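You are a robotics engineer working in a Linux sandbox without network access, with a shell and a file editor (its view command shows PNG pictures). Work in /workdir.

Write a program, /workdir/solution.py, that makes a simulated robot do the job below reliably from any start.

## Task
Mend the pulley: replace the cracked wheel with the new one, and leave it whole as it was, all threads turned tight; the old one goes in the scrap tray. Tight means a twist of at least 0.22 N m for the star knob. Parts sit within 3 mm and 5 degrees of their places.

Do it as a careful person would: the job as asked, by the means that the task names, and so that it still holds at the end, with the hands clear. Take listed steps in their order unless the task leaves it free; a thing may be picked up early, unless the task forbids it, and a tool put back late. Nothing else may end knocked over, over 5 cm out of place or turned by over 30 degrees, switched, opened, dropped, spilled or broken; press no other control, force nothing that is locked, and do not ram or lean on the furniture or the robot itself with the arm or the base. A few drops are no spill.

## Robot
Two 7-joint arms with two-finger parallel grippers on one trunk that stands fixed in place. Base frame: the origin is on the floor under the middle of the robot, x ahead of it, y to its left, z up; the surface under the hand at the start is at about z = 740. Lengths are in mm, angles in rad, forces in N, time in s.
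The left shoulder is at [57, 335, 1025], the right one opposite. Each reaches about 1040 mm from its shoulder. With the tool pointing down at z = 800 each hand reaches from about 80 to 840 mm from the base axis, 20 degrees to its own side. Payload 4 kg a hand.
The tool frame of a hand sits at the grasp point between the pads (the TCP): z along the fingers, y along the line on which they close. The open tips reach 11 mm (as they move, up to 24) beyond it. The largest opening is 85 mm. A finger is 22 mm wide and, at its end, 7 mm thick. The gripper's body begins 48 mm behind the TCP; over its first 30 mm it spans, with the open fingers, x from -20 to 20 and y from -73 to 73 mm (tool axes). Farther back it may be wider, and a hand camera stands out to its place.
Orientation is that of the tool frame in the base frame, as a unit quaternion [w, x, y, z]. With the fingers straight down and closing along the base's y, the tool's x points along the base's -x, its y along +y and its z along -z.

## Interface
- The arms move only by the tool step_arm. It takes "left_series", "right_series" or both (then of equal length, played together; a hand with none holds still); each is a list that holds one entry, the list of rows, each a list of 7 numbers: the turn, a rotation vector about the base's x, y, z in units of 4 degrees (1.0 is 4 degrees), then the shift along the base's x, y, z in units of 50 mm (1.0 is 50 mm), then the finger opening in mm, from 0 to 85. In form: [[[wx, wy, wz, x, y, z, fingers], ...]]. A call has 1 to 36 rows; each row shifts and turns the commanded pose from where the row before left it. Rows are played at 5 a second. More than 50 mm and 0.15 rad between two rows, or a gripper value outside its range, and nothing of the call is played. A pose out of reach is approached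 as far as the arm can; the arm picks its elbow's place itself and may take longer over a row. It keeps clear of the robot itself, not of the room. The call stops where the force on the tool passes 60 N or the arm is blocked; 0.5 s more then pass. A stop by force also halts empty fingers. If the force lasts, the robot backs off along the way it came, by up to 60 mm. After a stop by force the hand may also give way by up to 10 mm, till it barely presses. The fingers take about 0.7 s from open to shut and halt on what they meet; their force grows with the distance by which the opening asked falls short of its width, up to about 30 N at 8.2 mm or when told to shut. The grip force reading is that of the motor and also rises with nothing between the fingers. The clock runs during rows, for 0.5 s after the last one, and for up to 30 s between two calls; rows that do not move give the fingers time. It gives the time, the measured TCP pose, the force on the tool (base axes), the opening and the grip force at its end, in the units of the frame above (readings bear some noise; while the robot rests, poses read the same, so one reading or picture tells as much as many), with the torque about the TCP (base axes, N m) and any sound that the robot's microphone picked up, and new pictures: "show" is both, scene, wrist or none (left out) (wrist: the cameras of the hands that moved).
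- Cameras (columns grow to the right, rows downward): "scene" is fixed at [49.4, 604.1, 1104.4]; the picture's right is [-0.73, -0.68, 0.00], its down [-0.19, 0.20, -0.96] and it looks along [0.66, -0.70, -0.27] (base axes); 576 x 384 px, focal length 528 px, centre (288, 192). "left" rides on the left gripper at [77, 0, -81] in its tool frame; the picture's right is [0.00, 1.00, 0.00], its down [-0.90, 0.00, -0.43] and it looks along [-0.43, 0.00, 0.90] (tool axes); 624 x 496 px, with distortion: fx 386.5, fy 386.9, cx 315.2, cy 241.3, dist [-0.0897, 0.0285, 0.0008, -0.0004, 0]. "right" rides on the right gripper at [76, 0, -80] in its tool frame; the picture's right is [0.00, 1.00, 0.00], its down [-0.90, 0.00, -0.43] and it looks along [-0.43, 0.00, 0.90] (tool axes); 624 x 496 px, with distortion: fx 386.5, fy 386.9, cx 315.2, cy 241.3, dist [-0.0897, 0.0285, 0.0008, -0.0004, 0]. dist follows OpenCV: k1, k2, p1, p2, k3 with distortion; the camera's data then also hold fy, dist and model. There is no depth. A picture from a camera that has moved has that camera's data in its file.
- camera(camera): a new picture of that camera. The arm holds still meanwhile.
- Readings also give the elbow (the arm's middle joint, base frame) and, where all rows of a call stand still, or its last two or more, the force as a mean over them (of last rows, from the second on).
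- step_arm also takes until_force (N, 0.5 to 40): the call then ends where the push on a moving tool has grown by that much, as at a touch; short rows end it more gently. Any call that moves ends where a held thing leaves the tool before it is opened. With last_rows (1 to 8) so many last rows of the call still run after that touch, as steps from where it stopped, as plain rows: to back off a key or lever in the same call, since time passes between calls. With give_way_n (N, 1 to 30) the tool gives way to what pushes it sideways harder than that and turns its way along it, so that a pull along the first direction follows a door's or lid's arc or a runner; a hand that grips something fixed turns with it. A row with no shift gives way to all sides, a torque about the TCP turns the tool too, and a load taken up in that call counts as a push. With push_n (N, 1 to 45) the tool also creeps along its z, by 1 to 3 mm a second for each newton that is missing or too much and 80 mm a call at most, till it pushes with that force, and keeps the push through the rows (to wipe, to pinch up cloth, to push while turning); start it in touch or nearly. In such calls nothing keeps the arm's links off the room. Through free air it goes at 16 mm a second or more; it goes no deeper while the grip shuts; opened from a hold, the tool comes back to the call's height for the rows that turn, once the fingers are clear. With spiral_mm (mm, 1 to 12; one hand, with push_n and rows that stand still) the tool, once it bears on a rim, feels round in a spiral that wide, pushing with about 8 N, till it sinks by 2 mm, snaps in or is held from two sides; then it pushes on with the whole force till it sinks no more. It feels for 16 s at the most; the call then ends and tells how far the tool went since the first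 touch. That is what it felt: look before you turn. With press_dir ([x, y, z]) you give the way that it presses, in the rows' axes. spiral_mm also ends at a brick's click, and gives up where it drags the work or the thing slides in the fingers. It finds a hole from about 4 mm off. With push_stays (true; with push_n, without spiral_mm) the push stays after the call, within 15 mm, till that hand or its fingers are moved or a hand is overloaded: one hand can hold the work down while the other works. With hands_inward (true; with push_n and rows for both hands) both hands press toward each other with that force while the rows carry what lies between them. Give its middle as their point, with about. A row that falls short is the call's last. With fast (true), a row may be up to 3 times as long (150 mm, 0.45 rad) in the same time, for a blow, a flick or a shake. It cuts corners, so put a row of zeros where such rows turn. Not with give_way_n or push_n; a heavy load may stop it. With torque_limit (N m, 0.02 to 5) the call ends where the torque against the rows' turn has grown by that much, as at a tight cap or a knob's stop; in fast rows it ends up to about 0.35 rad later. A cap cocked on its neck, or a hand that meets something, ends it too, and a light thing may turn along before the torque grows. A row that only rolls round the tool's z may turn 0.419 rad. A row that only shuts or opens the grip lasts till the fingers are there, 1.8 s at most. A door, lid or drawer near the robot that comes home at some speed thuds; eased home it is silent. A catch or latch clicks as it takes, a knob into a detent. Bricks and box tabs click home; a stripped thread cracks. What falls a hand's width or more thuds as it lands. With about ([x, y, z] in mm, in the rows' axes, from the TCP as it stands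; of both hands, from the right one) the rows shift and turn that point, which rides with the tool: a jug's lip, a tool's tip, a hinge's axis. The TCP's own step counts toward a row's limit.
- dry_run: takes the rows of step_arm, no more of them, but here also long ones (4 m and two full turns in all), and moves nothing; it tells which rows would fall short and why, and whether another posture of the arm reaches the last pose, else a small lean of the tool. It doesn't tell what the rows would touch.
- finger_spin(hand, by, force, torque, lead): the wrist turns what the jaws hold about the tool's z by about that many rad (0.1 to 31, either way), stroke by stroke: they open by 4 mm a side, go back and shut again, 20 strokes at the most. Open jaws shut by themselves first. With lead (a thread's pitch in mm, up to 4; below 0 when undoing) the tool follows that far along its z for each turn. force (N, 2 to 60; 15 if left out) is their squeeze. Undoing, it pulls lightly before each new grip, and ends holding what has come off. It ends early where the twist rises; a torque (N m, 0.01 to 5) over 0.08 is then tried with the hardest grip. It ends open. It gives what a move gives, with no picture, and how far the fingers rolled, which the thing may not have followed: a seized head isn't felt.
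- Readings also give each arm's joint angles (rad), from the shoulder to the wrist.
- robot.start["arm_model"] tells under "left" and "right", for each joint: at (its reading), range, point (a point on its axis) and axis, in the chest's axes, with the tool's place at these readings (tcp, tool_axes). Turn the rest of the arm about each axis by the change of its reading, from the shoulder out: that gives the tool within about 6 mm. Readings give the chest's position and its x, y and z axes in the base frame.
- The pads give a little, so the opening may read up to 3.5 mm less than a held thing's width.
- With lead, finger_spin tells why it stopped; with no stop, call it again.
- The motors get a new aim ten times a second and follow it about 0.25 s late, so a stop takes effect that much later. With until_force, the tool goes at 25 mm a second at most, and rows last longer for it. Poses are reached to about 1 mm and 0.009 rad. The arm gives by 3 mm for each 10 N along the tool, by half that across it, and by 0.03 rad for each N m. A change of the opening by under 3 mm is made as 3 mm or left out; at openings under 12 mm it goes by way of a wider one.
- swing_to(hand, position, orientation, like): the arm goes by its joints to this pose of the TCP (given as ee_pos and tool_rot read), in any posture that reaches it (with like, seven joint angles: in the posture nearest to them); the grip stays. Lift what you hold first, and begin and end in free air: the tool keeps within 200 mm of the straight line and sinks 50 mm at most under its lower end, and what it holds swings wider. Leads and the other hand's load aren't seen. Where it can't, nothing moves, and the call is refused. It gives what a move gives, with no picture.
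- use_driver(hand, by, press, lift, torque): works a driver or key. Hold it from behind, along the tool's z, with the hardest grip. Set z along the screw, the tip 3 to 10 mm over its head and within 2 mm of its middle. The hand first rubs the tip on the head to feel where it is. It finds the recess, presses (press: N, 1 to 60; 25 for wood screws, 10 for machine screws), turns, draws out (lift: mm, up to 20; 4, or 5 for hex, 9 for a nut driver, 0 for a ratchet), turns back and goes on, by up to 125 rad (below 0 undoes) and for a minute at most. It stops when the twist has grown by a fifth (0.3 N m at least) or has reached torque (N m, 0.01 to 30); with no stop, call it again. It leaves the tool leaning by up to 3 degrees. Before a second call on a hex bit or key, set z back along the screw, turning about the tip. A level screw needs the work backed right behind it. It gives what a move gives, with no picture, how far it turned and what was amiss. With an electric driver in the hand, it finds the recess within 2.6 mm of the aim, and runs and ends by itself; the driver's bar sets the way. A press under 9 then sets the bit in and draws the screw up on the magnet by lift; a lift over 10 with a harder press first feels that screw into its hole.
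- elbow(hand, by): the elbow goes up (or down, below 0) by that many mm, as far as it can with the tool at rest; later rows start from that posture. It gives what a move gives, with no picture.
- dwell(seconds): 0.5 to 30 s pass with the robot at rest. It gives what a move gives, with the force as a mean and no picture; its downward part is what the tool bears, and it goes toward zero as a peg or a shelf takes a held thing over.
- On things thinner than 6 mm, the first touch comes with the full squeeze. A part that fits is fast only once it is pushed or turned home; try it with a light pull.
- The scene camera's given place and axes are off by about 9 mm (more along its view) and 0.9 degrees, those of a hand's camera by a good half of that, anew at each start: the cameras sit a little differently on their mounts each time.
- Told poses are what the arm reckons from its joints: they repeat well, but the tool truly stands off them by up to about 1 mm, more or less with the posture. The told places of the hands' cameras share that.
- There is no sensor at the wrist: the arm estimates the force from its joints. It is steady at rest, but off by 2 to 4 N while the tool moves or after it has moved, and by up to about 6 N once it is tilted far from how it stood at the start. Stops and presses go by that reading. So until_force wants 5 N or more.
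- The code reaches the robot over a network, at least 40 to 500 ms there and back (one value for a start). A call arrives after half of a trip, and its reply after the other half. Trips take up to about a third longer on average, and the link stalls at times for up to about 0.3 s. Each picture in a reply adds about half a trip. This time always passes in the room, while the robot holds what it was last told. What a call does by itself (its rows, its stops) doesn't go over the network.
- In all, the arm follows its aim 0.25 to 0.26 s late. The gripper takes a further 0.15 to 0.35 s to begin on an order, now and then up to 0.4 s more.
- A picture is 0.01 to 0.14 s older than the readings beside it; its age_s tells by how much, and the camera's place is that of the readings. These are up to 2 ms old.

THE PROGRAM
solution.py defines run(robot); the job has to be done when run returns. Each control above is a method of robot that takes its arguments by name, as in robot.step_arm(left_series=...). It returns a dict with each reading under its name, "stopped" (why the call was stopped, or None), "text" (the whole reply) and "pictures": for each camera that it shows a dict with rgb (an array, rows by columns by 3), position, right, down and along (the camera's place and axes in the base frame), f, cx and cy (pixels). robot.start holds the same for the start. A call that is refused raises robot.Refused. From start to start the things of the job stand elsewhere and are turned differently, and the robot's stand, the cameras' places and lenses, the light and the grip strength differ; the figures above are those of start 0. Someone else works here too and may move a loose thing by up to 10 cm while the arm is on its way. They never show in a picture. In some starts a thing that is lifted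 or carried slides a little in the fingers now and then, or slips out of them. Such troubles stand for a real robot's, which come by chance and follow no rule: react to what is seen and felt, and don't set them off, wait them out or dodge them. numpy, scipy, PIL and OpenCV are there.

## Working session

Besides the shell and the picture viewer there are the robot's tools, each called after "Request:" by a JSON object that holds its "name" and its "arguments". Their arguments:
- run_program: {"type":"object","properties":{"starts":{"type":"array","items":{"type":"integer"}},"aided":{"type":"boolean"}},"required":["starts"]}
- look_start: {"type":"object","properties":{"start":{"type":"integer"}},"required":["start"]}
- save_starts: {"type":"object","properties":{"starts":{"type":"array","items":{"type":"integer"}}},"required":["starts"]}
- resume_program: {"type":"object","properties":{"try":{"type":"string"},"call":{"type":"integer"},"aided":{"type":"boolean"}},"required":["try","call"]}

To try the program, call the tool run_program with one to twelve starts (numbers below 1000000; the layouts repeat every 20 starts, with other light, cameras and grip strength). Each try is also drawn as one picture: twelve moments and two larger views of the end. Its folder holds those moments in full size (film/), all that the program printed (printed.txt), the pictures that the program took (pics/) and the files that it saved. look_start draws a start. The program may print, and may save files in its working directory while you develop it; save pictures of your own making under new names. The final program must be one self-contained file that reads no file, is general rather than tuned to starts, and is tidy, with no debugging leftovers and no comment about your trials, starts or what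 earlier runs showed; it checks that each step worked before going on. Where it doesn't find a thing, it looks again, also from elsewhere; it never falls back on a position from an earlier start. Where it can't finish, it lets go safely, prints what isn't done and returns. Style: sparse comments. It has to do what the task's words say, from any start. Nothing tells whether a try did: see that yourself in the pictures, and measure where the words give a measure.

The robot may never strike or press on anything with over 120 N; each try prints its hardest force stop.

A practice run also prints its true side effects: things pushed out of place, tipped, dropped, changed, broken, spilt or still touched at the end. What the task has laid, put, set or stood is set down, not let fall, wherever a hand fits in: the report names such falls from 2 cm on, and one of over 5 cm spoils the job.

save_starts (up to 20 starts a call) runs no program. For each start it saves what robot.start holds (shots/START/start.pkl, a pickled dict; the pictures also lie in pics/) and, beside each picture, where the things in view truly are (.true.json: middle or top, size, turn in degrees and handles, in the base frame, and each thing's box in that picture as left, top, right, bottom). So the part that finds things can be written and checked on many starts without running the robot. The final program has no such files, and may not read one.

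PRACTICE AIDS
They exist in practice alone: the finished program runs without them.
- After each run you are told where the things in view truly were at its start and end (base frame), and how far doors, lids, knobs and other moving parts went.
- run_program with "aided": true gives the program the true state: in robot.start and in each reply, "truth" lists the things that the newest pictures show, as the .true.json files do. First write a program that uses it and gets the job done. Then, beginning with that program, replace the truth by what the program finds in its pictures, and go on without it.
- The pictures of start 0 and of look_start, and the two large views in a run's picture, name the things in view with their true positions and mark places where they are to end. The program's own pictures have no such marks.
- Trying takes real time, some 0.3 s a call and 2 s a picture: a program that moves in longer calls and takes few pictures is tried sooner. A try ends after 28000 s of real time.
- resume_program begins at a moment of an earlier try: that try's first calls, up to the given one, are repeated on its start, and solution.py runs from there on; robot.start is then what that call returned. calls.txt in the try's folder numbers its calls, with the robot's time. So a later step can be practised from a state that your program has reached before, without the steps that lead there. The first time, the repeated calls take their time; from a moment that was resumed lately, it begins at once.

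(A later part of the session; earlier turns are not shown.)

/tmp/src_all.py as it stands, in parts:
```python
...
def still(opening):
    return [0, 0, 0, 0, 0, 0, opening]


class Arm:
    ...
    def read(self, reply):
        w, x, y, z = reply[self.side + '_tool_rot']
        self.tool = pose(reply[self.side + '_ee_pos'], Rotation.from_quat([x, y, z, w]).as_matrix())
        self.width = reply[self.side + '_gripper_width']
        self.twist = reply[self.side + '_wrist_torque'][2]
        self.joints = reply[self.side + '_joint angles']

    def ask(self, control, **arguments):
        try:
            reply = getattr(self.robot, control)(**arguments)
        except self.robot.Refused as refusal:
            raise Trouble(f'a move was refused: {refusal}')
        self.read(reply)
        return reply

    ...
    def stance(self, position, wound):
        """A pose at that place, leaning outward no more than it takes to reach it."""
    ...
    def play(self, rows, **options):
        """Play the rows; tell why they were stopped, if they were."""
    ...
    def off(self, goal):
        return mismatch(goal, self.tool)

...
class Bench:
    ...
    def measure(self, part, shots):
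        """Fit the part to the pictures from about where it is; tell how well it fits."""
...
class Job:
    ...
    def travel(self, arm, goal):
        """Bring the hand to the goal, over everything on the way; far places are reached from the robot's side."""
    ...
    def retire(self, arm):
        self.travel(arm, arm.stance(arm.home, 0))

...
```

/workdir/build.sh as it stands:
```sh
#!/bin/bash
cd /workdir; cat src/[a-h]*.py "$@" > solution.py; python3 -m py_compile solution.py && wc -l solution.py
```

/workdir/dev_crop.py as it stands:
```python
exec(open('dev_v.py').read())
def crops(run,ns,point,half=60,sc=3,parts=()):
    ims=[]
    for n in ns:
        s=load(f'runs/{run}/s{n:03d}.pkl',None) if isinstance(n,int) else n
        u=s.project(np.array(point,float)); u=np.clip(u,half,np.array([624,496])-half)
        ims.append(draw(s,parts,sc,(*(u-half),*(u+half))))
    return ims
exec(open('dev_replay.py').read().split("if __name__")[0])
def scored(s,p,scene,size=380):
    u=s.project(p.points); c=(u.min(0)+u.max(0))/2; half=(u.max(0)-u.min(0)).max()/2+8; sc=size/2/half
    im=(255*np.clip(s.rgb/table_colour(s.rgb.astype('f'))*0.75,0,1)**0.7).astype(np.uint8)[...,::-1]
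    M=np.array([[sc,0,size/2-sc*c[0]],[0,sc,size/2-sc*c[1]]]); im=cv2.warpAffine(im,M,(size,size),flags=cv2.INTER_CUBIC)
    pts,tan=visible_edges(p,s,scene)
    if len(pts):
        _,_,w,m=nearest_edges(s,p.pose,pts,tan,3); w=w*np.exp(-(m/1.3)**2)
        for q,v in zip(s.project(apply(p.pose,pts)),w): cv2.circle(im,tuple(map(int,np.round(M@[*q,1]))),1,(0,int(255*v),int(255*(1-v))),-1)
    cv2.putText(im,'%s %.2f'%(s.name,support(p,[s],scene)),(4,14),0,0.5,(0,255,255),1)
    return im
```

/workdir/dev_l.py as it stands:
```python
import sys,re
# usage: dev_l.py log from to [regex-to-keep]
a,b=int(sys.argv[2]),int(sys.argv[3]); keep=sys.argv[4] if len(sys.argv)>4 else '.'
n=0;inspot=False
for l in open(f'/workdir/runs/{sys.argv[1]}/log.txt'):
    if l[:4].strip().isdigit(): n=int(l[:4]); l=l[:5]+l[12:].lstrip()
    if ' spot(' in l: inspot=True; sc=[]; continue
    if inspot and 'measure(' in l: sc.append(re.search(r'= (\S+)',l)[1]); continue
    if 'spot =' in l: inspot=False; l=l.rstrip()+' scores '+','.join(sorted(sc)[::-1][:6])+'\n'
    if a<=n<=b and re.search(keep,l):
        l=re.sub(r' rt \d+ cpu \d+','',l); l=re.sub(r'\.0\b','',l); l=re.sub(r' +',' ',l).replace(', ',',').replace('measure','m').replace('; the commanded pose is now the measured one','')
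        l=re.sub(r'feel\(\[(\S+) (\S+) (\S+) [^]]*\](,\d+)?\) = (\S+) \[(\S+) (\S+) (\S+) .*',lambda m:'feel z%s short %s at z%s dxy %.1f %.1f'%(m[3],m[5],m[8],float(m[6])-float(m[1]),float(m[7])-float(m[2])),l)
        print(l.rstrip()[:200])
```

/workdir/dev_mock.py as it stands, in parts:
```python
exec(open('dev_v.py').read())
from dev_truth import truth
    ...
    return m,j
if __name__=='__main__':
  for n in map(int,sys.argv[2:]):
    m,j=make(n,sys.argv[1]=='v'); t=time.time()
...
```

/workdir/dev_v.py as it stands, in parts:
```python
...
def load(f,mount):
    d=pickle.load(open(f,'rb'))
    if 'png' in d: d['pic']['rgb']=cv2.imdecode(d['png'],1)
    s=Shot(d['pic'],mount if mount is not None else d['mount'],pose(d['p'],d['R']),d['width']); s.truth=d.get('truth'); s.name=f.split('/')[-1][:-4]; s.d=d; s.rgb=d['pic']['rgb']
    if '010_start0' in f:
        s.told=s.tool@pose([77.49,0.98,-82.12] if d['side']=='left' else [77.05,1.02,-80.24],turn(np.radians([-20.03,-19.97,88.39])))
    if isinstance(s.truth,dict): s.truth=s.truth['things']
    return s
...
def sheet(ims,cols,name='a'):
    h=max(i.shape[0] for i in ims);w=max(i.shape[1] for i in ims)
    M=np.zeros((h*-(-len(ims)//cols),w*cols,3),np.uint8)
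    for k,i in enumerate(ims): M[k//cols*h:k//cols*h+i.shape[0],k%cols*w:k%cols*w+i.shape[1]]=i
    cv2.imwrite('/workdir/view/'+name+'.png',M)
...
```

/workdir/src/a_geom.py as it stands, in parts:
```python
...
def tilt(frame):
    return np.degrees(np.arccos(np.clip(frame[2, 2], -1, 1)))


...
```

```bash
cd /workdir && python3 dev_l.py 014_start30 108 440 'spot =|plan\(<|Trying|sweep' | sed 's/TRUE.*err \[[^]]*\]//' | cut -c1-140 | grep -v 'False' | head -24; echo; python3 dev_l.py 014_start31 283 440 'spot =|plan\(<|Trying|sweep| m\(' | sed 's/TRUE.*err \[[^]]*\]//' | cut -c1-140; echo;  python3 dev_l.py 014_start27 228 440 'spot =|plan\(<|Trying|sweep| m\(' | cut -c1-170; grep -A30 Traceback runs/014_start27/log.txt | grep line | tail -4
```

```text
Trying again: the star knob slipped out of the fingers.
 123 sweep(<star knobA>)
 144 spot = True [365.8 190.8 746.6 h-104.9 t46.8]  scores 0.48,0.41,0.37,0.32,0.30,0.29
Trying again: the star knob is not where it was.
 163 sweep(<star knobA>)
 172 spot = True [687.2 -49.2 747.9 h82 t46]  scores 0.34,0.33,0.29,0.28,0.27,0.26
Trying again: the star knob is not where it was.
 192 sweep(<star knobA>)
 220 spot = True [544.2 157.4 756.2 h90.1 t91.4]  scores 0.48,0.45,0.34,0.34,0.33,0.33
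Trying again: the star knob is not where it was.
 239 spot = True [758.8 148.4 749.7 h95.5 t44]  scores 0.63,0.40,0.39,0.31,0.21,0.21
Trying again: the star knob is not where it was.
 258 spot = True [833.4 233.3 747.9 h22.8 t49.5]  scores 0.40,0.39,0.36,0.31,0.29,0.25
Trying again: the star knob is not where it was.
 277 spot = True [796.3 146.4 748.8 h64.5 t47.2]  scores 0.57,0.38,0.32,0.31,0.31,0.28
Trying again: the star knob is not where it was.
 296 spot = True [871.3 221.3 749.1 h46 t43.3]  scores 0.44,0.35,0.32,0.30,0.27,0.27
Trying again: the left arm did not get there.
Trying again: the left arm did not get there.
Trying again: the star knob is not where it was.
 356 sweep(<star knobA>)
 374 spot = True [885.3 210.9 746.2 h38.1 t51.5]  scores 0.48,0.48,0.47,0.35,0.34,0.34
Trying again: the left arm did not get there.
Trying again: the star knob is not where it was.

Trying again: the spacer slipped out of the fingers.
 298 spot = True [876.5 278.7 751.2 h30.5 t82.1]  scores 0.55,0.49,0.47,0.45,0.45,0.38
 298 plan(<spacerA>,None) = plan(left [863.7 295.2 770 h-79.7 t126.7] w-66 -> [547.5 -25.9 766.1 h-104.3 t150] w-68 False)
 304 spot = False [876.5 278.7 751.2 h30.5 t82.1]  scores 0.30,0.23,0.21,0.19,0.13,0.12
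Trying again: the spacer is not where it was.
 317 spot = True [973.8 145.4 751.9 h-32.3 t89]  scores 0.46,0.36,0.33,0.33,0.31,0.31

Trying again: the hanger slipped out of the fingers.
 243 spot = False [541.2 -9.8 815.2 h-89.9 t0.1] TRUE [529,-11,760] h-90 t149 err [12.3 1.1 76.2] scores 0.43,0.40,0.40,0.32,0.32,0.32
 243 sweep(<hanger>)
 252 spot = True [749.1 70.1 752.8 h-91.1 t40] TRUE [529,-11,760] h-90 t149 err [233.6 80.5 8.8] scores 0.41,0.41,0.36,0.34,0.34,0.33
 252 plan(<hanger>,None) = plan(left [760.1 69.1 786.9 h-1.3 t171.9] w19 -> [401.5 -10 773.2 h-0 t132] w45 False)
 258 spot = False [749.1 70.1 752.8 h-91.1 t40] TRUE [529,-11,760] h-90 t149 err [233.6 80.5 8.8] scores 0.31,0.31,0.31,0.29,0.26,0.26
Trying again: the hanger is not where it was.
 271 spot = True [748.1 74 757.5 h-92.2 t69] TRUE [529,-11,760] h-90 t149 err [238.7 84.2 5.1] scores 0.40,0.38,0.38,0.37,0.37,0.36
 271 plan(<hanger>,None) = plan(left [764.8 73 783.1 h-2.4 t170.9] w18 -> [409 -10 780.9 h180 t149] w-136 False)
 277 spot = False [748.1 74 757.5 h-92.2 t69] TRUE [529,-11,760] h-90 t149 err [238.7 84.2 5.1] scores 0.32,0.29,0.26,0.25,0.23,0.21
Trying again: the hanger is not where it was.
 290 spot = True [749.2 114.9 758.7 h-92.6 t69.3] TRUE [529,-11,760] h-90 t149 err [239.8 125. 6.1] scores 0.40,0.40,0.39,0.39,0.38,0.35
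 290 plan(<hanger>,None) = plan(left [766.1 114.1 784.1 h-2.6 t171.3] w14 -> [409 -10 780.9 h180 t149] w-136 False)
 296 spot = False [749.2 114.9 758.7 h-92.6 t69.3] TRUE [529,-11,760] h-90 t149 err [239.8 125. 6.1] scores 0.32,0.26,0.24,0.24,0.24,0.23
Trying again: the hanger is not where it was.
 309 spot = True [918.2 165.4 748 h-92.1 t33.6] TRUE [529,-11,760] h-90 t149 err [400.9 175.9 5.5] scores 0.66,0.40,0.38,0.37,0.37,0.36
  File "solution.py", line 1119, in rescues
  File "solution.py", line 1049, in rough_grips
```

```bash
cd /workdir && cat > t1.py <<'E'
exec(open('dev_crop.py').read())
def last(run,call):
    ns=[]
    for l in open(f'runs/{run}/log.txt'):
        if 'look_about =' in l and int(l[:4])>call: return [int(x) for x in re.findall(r'#(\d+)',l)]
ims=[]
for run,call,pt in (('014_start20',333,(644,-33,764)),('014_start21',404,(696,13,764)),('014_start24',394,(593,-51,792)),('014_start27',228,(529,-11,760)),('014_start37',469,(664,25,763)),('014_start36',499,(408,70,760))):
    ims+=crops(run,last(run,call)[::2],pt,105,1.5)
sheet(ims,6)
E
python3 t1.py
```

```text
(no output)
```

View /workdir/view/a.png

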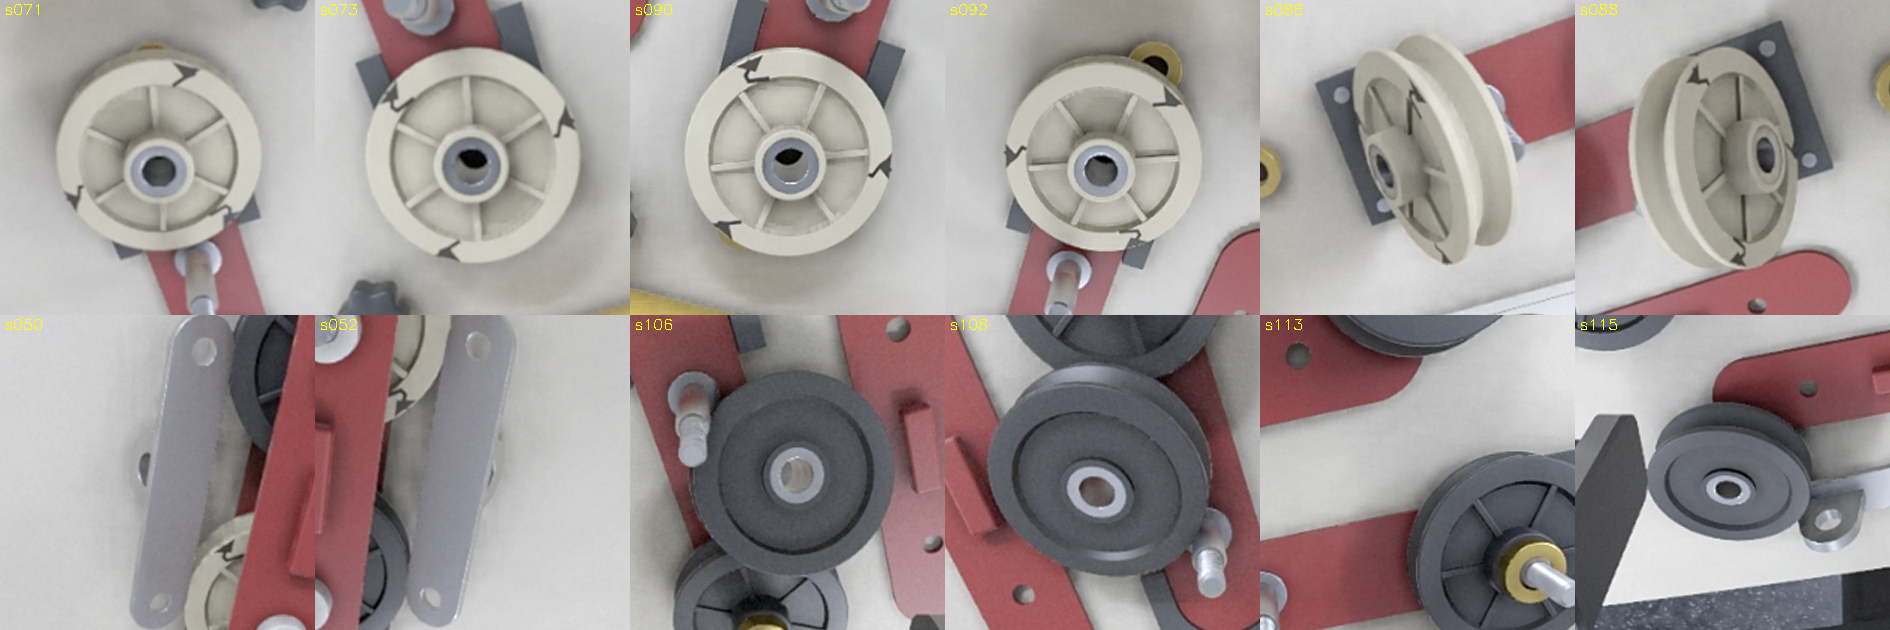

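```bash
cd /workdir && cat > exp.py <<'E'

def run(robot):
    job = Job(robot); job.retire(job.arms[1])
    arm = job.arms[0]
    def show(r, tag): print(tag, r['time'], r['left_elbow'], r['left_ee_pos'], r['left_joint angles'], r['stopped'], [l for l in r['text'].split('\n') if not l.startswith(('left', 'right', 'chest', 'time'))])
    for place, wound in (((560, 150, 900), 140), ((560, 150, 900), -150), ((720, 60, 900), 0)):
        job.travel(arm, arm.stance(place, wound)); show(arm.ask('dwell', seconds=0.5), 'at')
        for by in (300, -60, 300, 300):
            try: show(arm.ask('elbow', hand='left', by=by), by)
            except Trouble as t: print(t)
        print(arm.off(arm.aim)); arm.play([still(85)]); print(arm.off(arm.aim))
    open('nofile').read()
E
./build.sh exp.py; cat > t2.py <<'E'
exec(open('dev_spot.py').read().split("\nif __name__")[0])
exec(open('dev_mock.py').read().split("\nif __name__")[0].replace("exec(open('dev_v.py').read())",""))
run='014_start21'
n=[int(re.findall(r'#(\d+)',l)[0]) for l in open(f'runs/{run}/log.txt') if 'measure(<cracked' in l and int(l[:4])>430][1]
s=load(f'runs/{run}/s{n+1:03d}.pkl',None)
for p in s.d['parts']: print(p[0],p[3][:3,3],'%.0f'%tilt(p[3]),p[4:])
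E
python3 t2.py; python3 dev_l.py 014_start21 404 480 'spot =|plan\(<|Trying|sweep| m\(|AUDIT' | cut -c1-170
```

```text
1587 solution.py
frame [693.77 140.82 740.98] 0 (True, False)
cracked wheel [696.04  13.25 748.01] 0 (np.False_, np.False_)
sound wheel [693.73 198.82 748.98] 0 (True, False)
thrust ring [685.8  -30.25 740.7 ] 0 (np.False_, False)
thrust ring [693.73 198.82 780.98] 0 (True, False)
side plate [595.85 140.09 739.96] 0 (np.False_, False)
spacer [550.03  -8.99 739.53] 0 (np.False_, False)
spacer [549.84 290.02 739.36] 0 (np.False_, False)
hanger [530.63 143.2  739.45] 0 (np.False_, False)
star knob [618.94 -41.22 739.73] 0 (np.False_, np.False_)
star knob [620.08 319.87 739.89] 0 (np.False_, False)
nest [694.25 140.05 740.  ] 0 (False, False)
new wheel [755.31 422.26 739.79] 0 (False, False)
scrap tray [ 690.39 -151.45  737.93] 0 (False, False)
Trying again: the cracked wheel slipped out of the fingers.
 420 AUDIT lost <thrust ringA> (#90,#91,#92,#93) [686.1 -30.3 741.1 h-74.7 t0] TRUE [686,-30,744] h-75 t0 err [ 0.1 -0.3 1.6]
 420 spot = True [695.8 12.7 747.7 h3.8 t2.5] TRUE [696,13,764] h-97 t3 err [-0.2 0.4 -0.6] scores 0.79,0.78,0.10,0.10,0.10
 439 spot = False [686.1 -30.3 741.1 h-74.7 t0] TRUE [686,-30,744] h-75 t0 err [ 0.1 -0.3 1.6] scores 0.27,0.26,0.20,0.18,0.18,0.17
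 439 sweep(<thrust ringA>)
 449 spot = False [686.1 -30.3 741.1 h-74.7 t0] TRUE [686,-30,744] h-75 t0 err [ 0.1 -0.3 1.6] scores 0.67,0.67,0.58,0.56,0.23,0.23
 458 spot = False [686.1 -30.3 741.1 h-74.7 t0] TRUE [686,-30,744] h-75 t0 err [ 0.1 -0.3 1.6] scores 0.59,0.57,0.55,0.52,0.42,0.30
 467 spot = False [686.1 -30.3 741.1 h-74.7 t0] TRUE [686,-30,744] h-75 t0 err [ 0.1 -0.3 1.6] scores 0.00,0.00,0.00
 476 spot = True [692.3 218.9 799.3 h-152.8 t24.4] TRUE [694,198,784] h-90 t0 err [-2.5 22.6 19.4] scores 0.40,0.36,0.34,0.34,0.13,0.00
```

Request:
{"name": "run_program", "arguments": {"starts": [0], "aided": true}}

```text
start 0: the program crashed; ended at 59 s after 25 calls; force stops 0; side effects: none; picture: runs/015_start0/film.png
truly, at the start (base frame, mm): side plate middle [645.0, 90.0, 796.0], turned -90.0 degrees; hanger middle [645.0, 90.0, 824.0], turned -90.0 degrees; wheel middle [645.0, 148.0, 764.0], turned -90.0 degrees; spacer middle [645.0, 148.0, 798.0], turned -90.0 degrees; wheel middle [643.0, 301.0, 756.0], turned -154.0 degrees; spacer middle [645.0, 32.0, 798.0], turned -90.0 degrees; star knob middle [645.0, 148.0, 819.0], turned -90.0 degrees; star knob middle [645.0, 32.0, 819.0], turned -90.0 degrees; cracked wheel middle [645.0, 32.0, 764.0], turned -90.0 degrees; scrap tray top [640.0, -200.0, 744.0], turned -90.0 degrees; scrap tray middle [640.0, -200.0, 757.0], turned -90.0 degrees; pulley frame middle [645.0, 90.0, 780.0], turned -90.0 degrees; locking comb middle [560.0, 545.0, 763.0], turned 0.0 degrees
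truly, at the end (base frame, mm): side plate middle [645.0, 90.0, 796.0], turned -90.0 degrees; hanger middle [645.0, 90.0, 824.0], turned -90.0 degrees; wheel middle [645.0, 148.0, 764.0], turned -90.0 degrees; spacer middle [645.0, 148.0, 798.0], turned -90.0 degrees; wheel middle [643.0, 301.0, 756.0], turned -154.0 degrees; spacer middle [645.0, 32.0, 798.0], turned -90.0 degrees; star knob middle [645.0, 148.0, 819.0], turned -90.0 degrees; star knob middle [645.0, 32.0, 819.0], turned -90.0 degrees; cracked wheel middle [645.0, 32.0, 764.0], turned -90.0 degrees; pulley frame middle [645.0, 90.0, 780.0], turned -90.0 degrees; leaflet middle [936.0, 106.0, 873.0], turned -80.0 degrees; scrap tray middle [640.0, -200.0, 757.0], turned -90.0 degrees
at 16.4 [289.0, 213.0, 1358.1] [558.6, 150.9, 898.5] [0.494, 0.653, 0.258, 1.435, -0.178, 1.075, -2.295] None []
300 17.3 [289.0, 213.0, 1358.1] [558.6, 150.9, 898.5] [0.494, 0.653, 0.258, 1.435, -0.178, 1.075, -2.295] None []
-60 19.7 [264.1, 82.8, 1297.0] [558.2, 150.5, 898.5] [0.908, 0.853, 1.087, 1.454, -0.766, 1.295, -1.848] None []
300 21.8 [281.9, 188.0, 1353.1] [558.7, 151.0, 898.7] [0.592, 0.67, 0.431, 1.44, -0.297, 1.094, -2.203] None []
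300 23.1 [289.0, 213.0, 1357.8] [558.7, 150.8, 898.7] [0.494, 0.653, 0.26, 1.435, -0.18, 1.075, -2.295] None []
1.2738426119423583
1.5075393858869333
at 35.1 [374.0, 389.0, 1298.9] [559.1, 150.7, 899.1] [-0.161, 0.874, -1.004, 1.403, 0.749, 1.264, 2.063] None []
300 37.2 [322.9, 301.0, 1352.0] [559.1, 150.5, 899.6] [0.133, 0.686, -0.368, 1.412, 0.262, 1.094, 2.417] None []
-60 39.2 [375.9, 389.9, 1297.2] [559.0, 151.1, 898.9] [-0.162, 0.881, -1.011, 1.398, 0.752, 1.274, 2.061] None []
300 41.3 [323.0, 299.9, 1352.0] [559.0, 150.2, 899.1] [0.138, 0.684, -0.363, 1.412, 0.257, 1.091, 2.421] None []
300 42.6 [312.8, 277.1, 1357.0] [559.2, 150.5, 898.9] [0.227, 0.665, -0.202, 1.415, 0.143, 1.077, 2.508] None []
0.7539230729987538
0.7889233169325881
at 49.7 [410.0, 168.0, 1193.9] [718.8, 60.4, 898.7] [0.449, 1.152, 0.36, 0.391, -0.33, 1.578, 0.077] None []
300 50.6 [410.0, 168.0, 1193.9] [718.8, 60.3, 898.8] [0.449, 1.152, 0.36, 0.391, -0.33, 1.578, 0.077] None []
-60 53.9 [399.1, 123.1, 1165.0] [719.1, 60.7, 898.8] [0.571, 1.218, 1.157, 0.435, -1.066, 1.679, 0.218] None []
300 56.0 [399.1, 123.1, 1165.0] [719.1, 60.7, 898.8] [0.571, 1.218, 1.157, 0.435, -1.066, 1.679, 0.218] None []
300 57.9 [404.0, 151.1, 1188.0] [719.4, 60.6, 899.4] [0.499, 1.162, 0.658, 0.408, -0.606, 1.599, 0.134] None []
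0.5724290349030422
0.8085017006784629
Traceback (most recent call last):
  File "solution.py", line 1587, in run
    open('nofile').read()
    ~~~~^^^^^^^^^^
FileNotFoundError: [Errno 2] No such file or directory: 'nofile'
```

```bash
cd /workdir && ls && cat build.sh && wc -l src/*.py && cat src/a_geom.py
```

```text
__pycache__
build.sh
dev_cal.py
dev_cam.py
dev_crop.py
dev_dims.py
dev_dims2.py
dev_drop.py
dev_elbow.py
dev_l.py
dev_log.py
dev_m.py
dev_mock.py
dev_mont.py
dev_moves.py
dev_replay.py
dev_spot.py
dev_stat.py
dev_sub.py
dev_sup.py
dev_truth.py
dev_v.py
exp.py
lib0.py
pics
runs
shots
solution.py
src
src_012
start0
t1.py
t2.py
view
#!/bin/bash
cd /workdir; cat src/[a-h]*.py "$@" > solution.py; python3 -m py_compile solution.py && wc -l solution.py
  262 src/a_geom.py
  181 src/b_see.py
   80 src/c_find.py
  183 src/d_arm.py
  268 src/e_bench.py
  147 src/f_plan.py
  454 src/g_job.py
 1575 total
"""Mend the pulley: strip it down to the cracked wheel, swap that for the new one, and build it up again."""
from collections import namedtuple
from functools import cached_property, lru_cache
from itertools import chain, islice, product
from operator import itemgetter

import cv2
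import numpy as np
from scipy import ndimage
from scipy.optimize import least_squares
from scipy.spatial.transform import Rotation

TABLE = 740.0
UP = np.array([0.0, 0.0, 1.0])
first = itemgetter(0)


class Trouble(Exception):
    """An attempt failed; another may work."""


class Defeat(Exception):
    """The job cannot go on."""


# ---------------------------------------------------------------- poses

def turn(vector):
    return cv2.Rodrigues(np.asarray(vector, float))[0]


def turn_vector(matrix):
    return Rotation.from_matrix(matrix).as_rotvec()


def about_z(degrees):
    return turn(UP * np.radians(degrees))


def pose(position=(0, 0, 0), rotation=np.eye(3)):
    result = np.eye(4)
    result[:3, :3], result[:3, 3] = rotation, position
    return result


def inverse(frame):
    return pose(-frame[:3, :3].T @ frame[:3, 3], frame[:3, :3].T)


def apply(frame, points):
    return np.asarray(points, float) @ frame[:3, :3].T + frame[:3, 3]


def nudge(six):
    return pose(six[:3], turn(np.radians(six[3:6])))


def heading(vector):
    return np.degrees(np.arctan2(vector[1], vector[0]))


def tilt(frame):
    return np.degrees(np.arccos(np.clip(frame[2, 2], -1, 1)))


def unit(vectors):
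    return vectors / (np.linalg.norm(vectors, axis=-1, keepdims=True) + 1e-9)


def circle(count):
    angles = np.arange(count) * 2 * np.pi / count
    return np.c_[np.cos(angles), np.sin(angles), np.zeros(count)]


def apart(a, b):
    return np.linalg.norm(np.asarray(a)[..., :2] - np.asarray(b)[..., :2], axis=-1)


def shifted(frame, shift):
    return pose(frame[:3, 3] + shift, frame[:3, :3])


def mismatch(a, b):
    """How far two poses differ, a degree counting as two millimetres."""
    error = inverse(a) @ b
    return max(np.linalg.norm(error[:3, 3]), 2 * np.degrees(np.linalg.norm(turn_vector(error[:3, :3]))))


# ---------------------------------------------------------------- shapes

class Slab:
    """A rounded rectangle or a star, extruded from z0 to z1, with round holes given as (x, radius)."""

    def __init__(self, a, b, corner, z0, z1, frame=np.eye(4), holes=(), lobes=0, step=2.5, drawn=True, solid=True):
        self.half, self.corner, self.z0, self.z1 = np.array([a, b], float), corner, z0, z1
        self.frame, self.back = frame, inverse(frame)
        self.holes, self.lobes, self.step, self.drawn, self.solid = holes, lobes, step, drawn, solid
        self.rim, self.normals = self._outline()

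    def flat_distance(self, xy):
        q = np.abs(xy) - (self.half - self.corner)
        outside = np.hypot(np.maximum(q[..., 0], 0), np.maximum(q[..., 1], 0))
        distance = outside + np.minimum(np.maximum(q[..., 0], q[..., 1]), 0) - self.corner
        if self.lobes:
            distance = distance + self.lobes * (1 - np.cos(6 * np.arctan2(xy[..., 1], xy[..., 0])))
        return distance

    def _outline(self):
        angles = np.linspace(0, 2 * np.pi, 2001)
        rays = np.c_[np.cos(angles), np.sin(angles)] * self.half
        scale = np.ones(len(rays))
        for k in range(1, 18):
            scale -= np.sign(self.flat_distance(rays * scale[:, None])) / 2 ** k
        dense = rays * scale[:, None]
        run = np.r_[0, np.cumsum(np.linalg.norm(np.diff(dense, axis=0), axis=1))]
        picks = np.searchsorted(run, np.linspace(0, run[-1], max(12, int(run[-1] / self.step)), endpoint=False))
        along = unit(dense[picks + 1] - dense[picks])
        return dense[picks], np.c_[along[:, 1], -along[:, 0]]

    def distance(self, points):
        local = apply(self.back, points)
        flat = self.flat_distance(local[..., :2])
        if not self.solid:
            flat = np.abs(flat + 2) - 2
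        high = np.maximum(self.z0 - local[..., 2], local[..., 2] - self.z1)
        return np.hypot(np.maximum(flat, 0), np.maximum(high, 0)) + np.minimum(np.maximum(flat, high), 0)

    def hides(self, points, eye):
        start = apply(self.back, points)
        ray = apply(self.back, eye) - start + 1e-9
        low = (np.r_[-self.half, self.z0 + 0.3] - start) / ray
        high = (np.r_[self.half, self.z1 - 0.3] - start) / ray
        near, far = np.maximum(np.minimum(low, high).max(1), 0), np.minimum(np.maximum(low, high).min(1), 1)
        hit = far > near
        if hit.any():
            inside = start[hit, :2] + ray[hit, :2] * np.linspace(near[hit], far[hit], 7)[..., None]
            hit[hit] = (self.flat_distance(inside) < -0.4).any(0)
        return hit

    def edges(self, eye):
        """Points and tangents of the outline as seen from the eye."""
        eye = apply(self.back, eye)
        facing = ((eye[:2] - self.rim) * self.normals).sum(1) > 0
        tangents = np.c_[-self.normals[:, 1], self.normals[:, 0], np.zeros(len(facing))]
        points, ways = [], []
        for z, cap_seen in ((self.z0, eye[2] < self.z0), (self.z1, eye[2] > self.z1)):
            keep = facing != cap_seen
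            points.append(np.c_[self.rim[keep], np.full(keep.sum(), z)])
            ways.append(tangents[keep])
            for x, radius in self.holes if cap_seen else ():
                spokes = circle(16 + int(radius / 2))
                points.append(radius * spokes + (x, 0, z))
                ways.append(np.cross(UP, spokes))
        heights = np.arange(self.z0 + self.step, self.z1 - 1, self.step)
        for xy in self.rim[facing != np.roll(facing, 1)]:
            points.append(np.c_[np.tile(xy, (len(heights), 1)), heights])
            ways.append(np.tile(UP, (len(heights), 1)))
        return apply(self.frame, np.vstack(points)), np.vstack(ways) @ self.frame[:3, :3].T

    def hull(self, layers=2):
        rims = [np.c_[self.rim, np.full(len(self.rim), z)] for z in np.linspace(self.z0, self.z1, layers)]
        return apply(self.frame, np.vstack(rims))

    def core(self):
        """Points just inside the rim, which show the slab's colour from any side."""
        inner = (self.rim * (1 - np.minimum(4 / self.half, 0.3)))[::3]
        return apply(self.frame, np.c_[inner, np.full(len(inner), (self.z0 + self.z1) / 2)])


def disc(radius, z0, z1, x=0.0, **options):
    return Slab(radius, radius, radius, z0, z1, pose((x, 0, 0)), **options)


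STUD = 58.0
STUD_HOLES = [(-STUD, 5.4), (STUD, 5.4)]
SHAPES = {
    'nest': [Slab(28.4, 38, 1, 0, 5, pose((side * 98, 0, 0)), step=4) for side in (-1, 1)],
    'frame': [Slab(112.5, 25, 25, 0, 4, step=5)] + [disc(r, z0, z1, side * STUD) for side in (-1, 1)
                                                   for r, z0, z1 in ((12, 4, 8), (7, 8, 50), (5, 50, 78))],
    'wheel': [disc(45, 0, 3, step=4), disc(37, 3, 17.5, drawn=False), disc(45, 17.5, 21, holes=[(0, 35)], step=4),
              disc(15, 19, 31.5, holes=[(0, 7.4), (0, 12)])],
    'ring': [disc(12.7, 0, 9, holes=[(0, 7.3)], step=2)],
    'plate': [Slab(112.5, 25, 25, 0, 4, holes=STUD_HOLES, step=4), Slab(22, 7, 1, 4, 12, step=4)],
    'spacer': [disc(11.9, 0, 9, holes=[(0, 5.25)], step=2)],
    'hanger': [Slab(73, 15, 15, 0, 4, holes=STUD_HOLES, step=3),
               Slab(18.5, 18.5, 18.5, -4, 4, pose((0, 0, 23), turn((np.pi / 2, 0, 0))), holes=[(0, 8.5)]),
               Slab(20.5, 4, 1, 4, 23, drawn=False)],
    'knob': [disc(10, 0, 10.5, holes=[(0, 5.2)]), disc(17.7, 10.5, 22.1, lobes=2, step=2)],
    'tray': [Slab(115, 65, 10, 0, 4, step=8, drawn=False), Slab(117.5, 67.5, 12, 0, 34.5, step=6, solid=False),
             Slab(115, 65, 10, 34, 34.5, step=8, solid=False)],
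}


class Part:
    """A thing of the job, with its pose as last seen: origin in the middle of its foot, z up its axis."""

    def __init__(self, name, kind, tint, seat=(0, 0)):
        self.name, self.kind, self.tint = name, kind, tint
        self.seat = pose((seat[0], 0, seat[1]))
        self.pose, self.berth, self.mounted, self.lost = None, None, False, True
        self.decoys, self.failed_grips = [], []
        self.slabs = SHAPES[kind]
        self.hull = np.vstack([slab.hull() for slab in self.slabs])
        self.core = np.vstack([slab.core() for slab in self.slabs])
        self.length, self.width, self.height = self.hull.max(0)
        self.size = np.linalg.norm(self.hull - UP * self.height / 2, axis=1).max()
        self.round = self.length < 1.5 * self.width
        self.rolls = (0, -20, 20) if kind == 'knob' else (0,)

    @property
    def at(self):
        return self.pose[:3, 3]

    @property
    def middle(self):
        return apply(self.pose, UP * self.height / 2)

    @property
    def points(self):
        return apply(self.pose, self.hull)

    def edges(self, eye):
        pieces = [slab.edges(apply(inverse(self.pose), eye)) for slab in self.slabs if slab.drawn]
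        points, tangents = np.vstack([p for p, _ in pieces]), np.vstack([t for _, t in pieces])
        keep = ~self.hides(apply(self.pose, points), eye)
        return points[keep], tangents[keep]

    def hides(self, points, eye):
        rays, way = unit(points - eye), self.middle - eye
        if not (way @ way - (rays @ way) ** 2 < self.size ** 2).any():
            return np.zeros(len(points), bool)
        back = inverse(self.pose)
        points, eye = apply(back, points), apply(back, eye)
        return np.any([slab.hides(points, eye) for slab in self.slabs if slab.solid], axis=0)

    def distance(self, points):
        local = apply(inverse(self.pose), points)
        return np.min([slab.distance(local) for slab in self.slabs], axis=0)


def tip_reach(opening):
    """How far the fingertips stand beyond the TCP."""
    return np.interp(opening, [0, 10, 24, 32, 40, 50, 60, 85], [23.4, 23.8, 23.4, 22.8, 22, 20.5, 18.3, 10.8])


def finger_boxes(opening):
    """Lower and upper corners, in the tool frame, of boxes that cover the fingers."""
    tip, inner = tip_reach(opening), opening / 2
    one = [((-11, inner, tip - 38), (11, inner + 7.5, tip)),
           ((-11, inner + 5, tip - 40), (11, inner + 14, tip - 12)),
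           ((-19, inner, -60), (19, inner + 24, tip - 38)),
           ((-19, inner, -80), (19, max(inner + 32, 62), tip - 52))]
    boxes = [(np.array(low, float), np.array(high, float)) for low, high in one]
    return boxes + [(np.array([a[0], -b[1], a[2]]), np.array([b[0], -a[1], b[2]])) for a, b in boxes]


def box_points(low, high, step):
    axes = [np.linspace(a, b, int((b - a) / step) + 2) for a, b in zip(low, high)]
    points = np.stack(np.meshgrid(*axes), -1).reshape(-1, 3)
    return points[((points == low) | (points == high)).any(1)]
```

```bash
cd /workdir && cat src/b_see.py src/c_find.py
```

```text
# ---------------------------------------------------------------- measuring in pictures

class Shot:
    """A picture from a hand's camera. mount holds the measured error of that camera's told pose."""

    def __init__(self, picture, mount, tool, opening):
        self.told = pose(picture['position'], np.column_stack([picture[k] for k in ('right', 'down', 'along')]))
        self.mount, self.tool, self.opening = mount, tool, opening
        self.focal = np.array([picture['f'], picture.get('fy', picture['f'])])
        self.centre = np.array([picture['cx'], picture['cy']])
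        self.lens = np.asarray(picture.get('dist', np.zeros(5)), float)
        smooth = cv2.GaussianBlur(np.asarray(picture['rgb'], np.float32), (0, 0), 0.8)
        self.colour = smooth / table_colour(smooth)

    @property
    def camera(self):
        return self.told @ nudge(self.mount)

    def project(self, points):
        local = apply(inverse(self.camera), points)
        depth = np.maximum(local[..., 2], 1.0)
        x, y = np.clip(local[..., 0] / depth, -1.3, 1.3), np.clip(local[..., 1] / depth, -1.3, 1.3)
        k1, k2, p1, p2, k3 = self.lens
        r2 = np.minimum(x * x + y * y, 1.7)
        gain = 1 + r2 * (k1 + r2 * (k2 + r2 * k3))
        bent = np.stack([x * gain + 2 * p1 * x * y + p2 * (r2 + 2 * x * x),
                         y * gain + 2 * p2 * x * y + p1 * (r2 + 2 * y * y)], -1)
        return bent * self.focal + self.centre

    def shows(self, points, blockers=()):
        """Which points lie in the picture, behind neither a finger nor one of the given parts."""
        pixels, eye = self.project(points), self.camera[:3, 3]
        seen = ((pixels > 4) & (pixels < np.array(self.colour.shape[1::-1]) - 5)).all(-1)
        start = apply(inverse(self.tool), points)
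        ray = apply(inverse(self.tool), eye) - start + 1e-9
        for low, high in finger_boxes(self.opening):
            a, b = (low - 1 - start) / ray, (high + 1 - start) / ray
            seen &= np.maximum(np.minimum(a, b).max(-1), 0) > np.minimum(np.maximum(a, b).min(-1), 1)
        for part in blockers:
            if seen.any():
                seen[seen] = ~part.hides(points[seen], eye)
        return seen

    def past(self, bodies, margin):
        """1 at the pixels that look past the bodies, each given by points on it."""
        mask = np.zeros(self.colour.shape[:2], np.float32)
        mask[1:-1, 1:-1] = 1
        for points in bodies:
            cv2.fillConvexPoly(mask, cv2.convexHull(self.project(points).astype(np.int32)), 0)
        return cv2.erode(mask, np.ones((2 * margin + 1,) * 2))

    @cached_property
    def window(self):
        fingers = [box_points(low - 1.5, high + 1.5, 12) for low, high in finger_boxes(self.opening)]
        return self.past([apply(self.tool, points) for points in fingers], 3)


def sample(image, pixels):
    grid = pixels[None] if pixels.ndim == 2 else pixels
    values = cv2.remap(image, np.ascontiguousarray(grid, np.float32), None, cv2.INTER_LINEAR,
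                       borderMode=cv2.BORDER_REPLICATE)
    return values[0] if pixels.ndim == 2 else values


def table_colour(image):
    """The commonest bright, nearly grey colour."""
    pixels = image[::4, ::4].reshape(-1, 3) + 1
    greyness = pixels.min(1) / pixels.max(1)
    pixels = pixels[greyness >= min(0.6, np.median(greyness))]
    light = pixels.sum(1)
    return np.median(pixels[light > 0.7 * np.percentile(light, 90)], axis=0)


def likeness(colours, tint):
    """From 0 to 1: how well colours, taken relative to the table's, fit a tint."""
    red, green, blue = np.moveaxis(colours + 0.03, -1, 0)
    if tint == 'red':
        return np.interp(red / green, [1.15, 1.45], [0, 1]) * np.interp(blue / green, [0.6, 0.8], [0, 1])
    if tint == 'yellow':
        return np.interp(blue / green, [0.68, 0.88], [1, 0]) * np.interp(red / green, [1.4, 1.7], [1, 0])
    grey = np.interp(red / green, [1.15, 1.4], [1, 0]) * np.interp(blue / green, [0.6, 0.8], [0, 1])
    return grey * (np.interp(green, [0.5, 0.7], [1, 0]) if tint == 'dark' else np.interp(green, [0.35, 0.55], [0, 1]))


def visible_edges(part, shot, scene):
    points, tangents = part.edges(shot.camera[:3, 3])
    keep = shot.shows(apply(part.pose, points), [other for other in scene if other is not part])
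    return points[keep], tangents[keep]


def nearest_edges(shot, frame, points, tangents, reach):
    """For each model point: the likeliest edge in the picture, its normal, its weight and how far off it lies."""
    pixels = shot.project(apply(frame, points))
    along = unit(shot.project(apply(frame, points + 0.2 * tangents)) - pixels)
    across = np.c_[along[:, 1], -along[:, 0]]
    offsets = np.arange(-reach - 1.5, reach + 1.6, 0.5)
    line = pixels[:, None] + offsets[None, :, None] * across[:, None]
    lines = [sample(shot.colour, line + k * along[:, None]) for k in (-1.3, 0, 1.3)]
    colour = np.mean(lines, axis=0)
    slope = np.linalg.norm(colour[:, 4:] - colour[:, :-4], axis=-1)
    askew = np.linalg.norm(ndimage.uniform_filter1d(lines[2] - lines[0], 5, axis=1), axis=-1)[:, 3:-3]
    before, middle, after, offsets = slope[:, :-2], slope[:, 1:-1], slope[:, 2:], offsets[3:-3]
    contrast = middle / (colour[:, 3:-3].mean(-1) + 0.15)
    strength = ((middle >= before) & (middle > after)) * contrast ** 2 / (contrast ** 2 + 0.09 ** 2)
    strength /= 1 + (2 * askew / (middle + 1e-6)) ** 4
    best = np.argmax(strength * contrast ** 0.3 * np.exp(-(offsets / reach) ** 2), axis=1)
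    pick = np.arange(len(best)), best
    curve = np.minimum(before[pick] - 2 * middle[pick] + after[pick], -1e-6)
    miss = offsets[best] + 0.5 * np.clip(0.5 * (before[pick] - after[pick]) / curve, -0.5, 0.5)
    return pixels + miss[:, None] * across, across, strength[pick], miss


def adjust(parts, shots, scene, arrange, spread, reaches):
    """Fit the parts' edges to the pictures. arrange(numbers) moves the parts; spread says how freely."""
    free = np.diag(np.asarray(spread, float))[np.flatnonzero(spread)]
    numbers = np.zeros(len(free))
    for reach in reaches:
        arrange(numbers @ free)
        matches = []
        for shot in shots:
            for part in parts:
                points, tangents = visible_edges(part, shot, scene)
                if len(points):
                    matches.append((shot, part, points) + nearest_edges(shot, part.pose, points, tangents, reach))
        if not matches:
            break

        def misses(trial):
            arrange(trial @ free)
            return np.concatenate([((shot.project(apply(part.pose, points)) - found) * across).sum(1)
                                   for shot, part, points, found, across, _, _ in matches])

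        trust = np.concatenate([match[5] for match in matches])
        error = misses(numbers)
        slope = np.column_stack([(misses(numbers + 0.002 * axis) - error) / 0.002 for axis in np.eye(len(free))])
        step = np.zeros(len(free))
        for scale in np.geomspace(reach / 2, max(0.5, reach / 8), 6):
            weight = trust / (1 + ((error + slope @ step) / scale) ** 2)
            step = -np.linalg.solve(slope.T @ (slope * weight[:, None]) + np.eye(len(free)),
                                    slope.T @ (weight * error) + numbers)
        numbers = numbers + step
    arrange(numbers @ free)


def refine(parts, shots, scene, spread, reaches=(8, 5, 3), axes=np.eye(3)):
    """Move the parts, as one body, to where the pictures show them."""
    pivot = pose(parts[0].middle, axes)
    rest = [inverse(pivot) @ part.pose for part in parts]

    def arrange(numbers):
        for part, place in zip(parts, rest):
            part.pose = pivot @ nudge(numbers) @ place

    adjust(parts, shots, scene, arrange, spread, reaches)


def support(part, shots, scene, taken=None):
    """From 0 to 1: how well the pictures bear out the part's outline and colour. Edges marked taken don't count."""
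    outline, colour = [], []
    for shot in shots:
        points, tangents = visible_edges(part, shot, scene)
        if len(points):
            found, _, weight, miss = nearest_edges(shot, part.pose, points, tangents, 3)
            outline.extend(weight * np.exp(-(miss / 1.3) ** 2) * (1 - sample(taken[shot], found) if taken else 1))
        core = apply(part.pose, part.core)
        core = core[shot.shows(core, [other for other in scene if other is not part])]
        if len(core):
            colour.extend(likeness(sample(shot.colour, shot.project(core)), part.tint))
    return np.sum(outline) / max(len(outline), 50 if taken else 25) * min(1, np.mean(colour or [0]) / 0.7)


def outlines(shot, scene):
    """A picture that is 1 along the edges of the known parts."""
    image = np.zeros(shot.colour.shape[:2], np.float32)
    for part in scene:
        points, tangents = visible_edges(part, shot, scene)
        dashes = shot.project(apply(part.pose, np.stack([points - 2 * tangents, points + 2 * tangents], 1)))
        cv2.polylines(image, list(np.round(dashes).astype(np.int32)), False, 1, 2)
    return image


# ---------------------------------------------------------------- searching in pictures

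class Survey:
    """Edges and colour of the pictures, laid on level planes over a patch of the table."""
    LAYER = 3.0

    def __init__(self, shots, tint, centre, radius, cell):
        self.shots, self.tint, self.cell = shots, tint, cell
        line = np.arange(-radius, radius + cell, cell)
        self.grid = np.stack(np.meshgrid(line + centre[0], line + centre[1], [0.0], indexing='ij'), -1)[:, :, 0]
        self.layers = {}

    def layer(self, z):
        """Edge strength with doubled direction, as complex numbers, and likeness to the tint."""
        level = round(z / self.LAYER)
        if level not in self.layers:
            edge, like, count = 0, 0, 0
            for shot in self.shots:
                pixels = shot.project(self.grid + UP * level * self.LAYER)
                seen, colour = sample(shot.window, pixels), sample(shot.colour, pixels)
                dx, dy = np.gradient(np.log(colour + 0.15), axis=(0, 1))
                tensor = ((dx + 1j * dy) ** 2).sum(-1)
                edge += seen * tensor / (np.abs(tensor) + 0.06 ** 2)
                like += seen * likeness(colour, self.tint).astype(np.float32)
                count += seen
            count = np.maximum(count, 1)
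            self.layers[level] = ndimage.gaussian_filter(edge / count, 0.7), like / count
        return self.layers[level]

    def gather(self, channel, points, weights):
        size = len(self.grid)
        total = np.zeros((size, size), np.float32)
        for (x, y, z), weight in zip(points, weights):
            i, j = round(x / self.cell), round(y / self.cell)
            source = self.layer(z)[channel][max(i, 0):size + min(i, 0), max(j, 0):size + min(j, 0)]
            total[max(-i, 0):size + min(-i, 0), max(-j, 0):size + min(-j, 0)] += (source * weight).real
        return total / len(points)

    def candidates(self, part, attitudes, count, others=(), where=1):
        """The likeliest poses of the part, not inside others. attitudes are poses over the origin; where is a mask."""
        model, found = Part(part.name, part.kind, part.tint), []
        for model.pose in attitudes:
            points, tangents = model.edges(UP * 1e5)
            thin = slice(None, None, 1 + len(points) // 90)
            way = tangents[thin] @ model.pose[:3, :3].T
            score = self.gather(0, apply(model.pose, points[thin]), np.complex64(-(way[:, 0] - 1j * way[:, 1]) ** 2))
            core = apply(model.pose, model.core[::1 + len(model.core) // 24])
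            score *= self.gather(1, core, [1] * len(core)) * where
            peaks = np.argwhere((score == cv2.dilate(score, np.ones((11, 11)))) & (score > 0.08))
            for i, j in peaks[np.argsort(-score[tuple(peaks.T)])[:8]]:
                found.append((score[i, j], shifted(model.pose, self.grid[i, j])))
        chosen = []
        for _, frame in sorted(found, key=lambda pair: -pair[0]):
            core = apply(frame, part.core)
            if any(np.abs(frame - other)[:3, 2:].max(0) @ (15, 1) < 6 for other in chosen):
                continue
            if not any((other.distance(core) < 0).mean() > 0.2 for other in others):
                chosen.append(frame)
            if len(chosen) == count:
                break
        return chosen


def resting(part, lean, spin, floor=TABLE, roll=0):
    """The pose, over the origin, of the part rolled about its axis, leaning about x and turned about the vertical."""
    rotation = about_z(spin) @ turn((np.radians(lean), 0, 0)) @ about_z(roll)
    return pose(UP * (floor - (part.hull @ rotation[2]).min()), rotation)


def as_it_lies(part):
    return pose(UP * (TABLE + part.at[2] - part.points[:, 2].min()), part.pose[:3, :3])


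def attitudes(part, lean, floor=TABLE):
    period = 360 if lean % 180 else 1 if part.round else 180
    rolls = (0, 45, 90, 135) if 0 < lean < 20 and not part.round else part.rolls
    return [resting(part, lean, spin, floor, roll)
            for spin, roll in product(np.arange(0, period, min(15, 300 / part.length)), rolls)]
```

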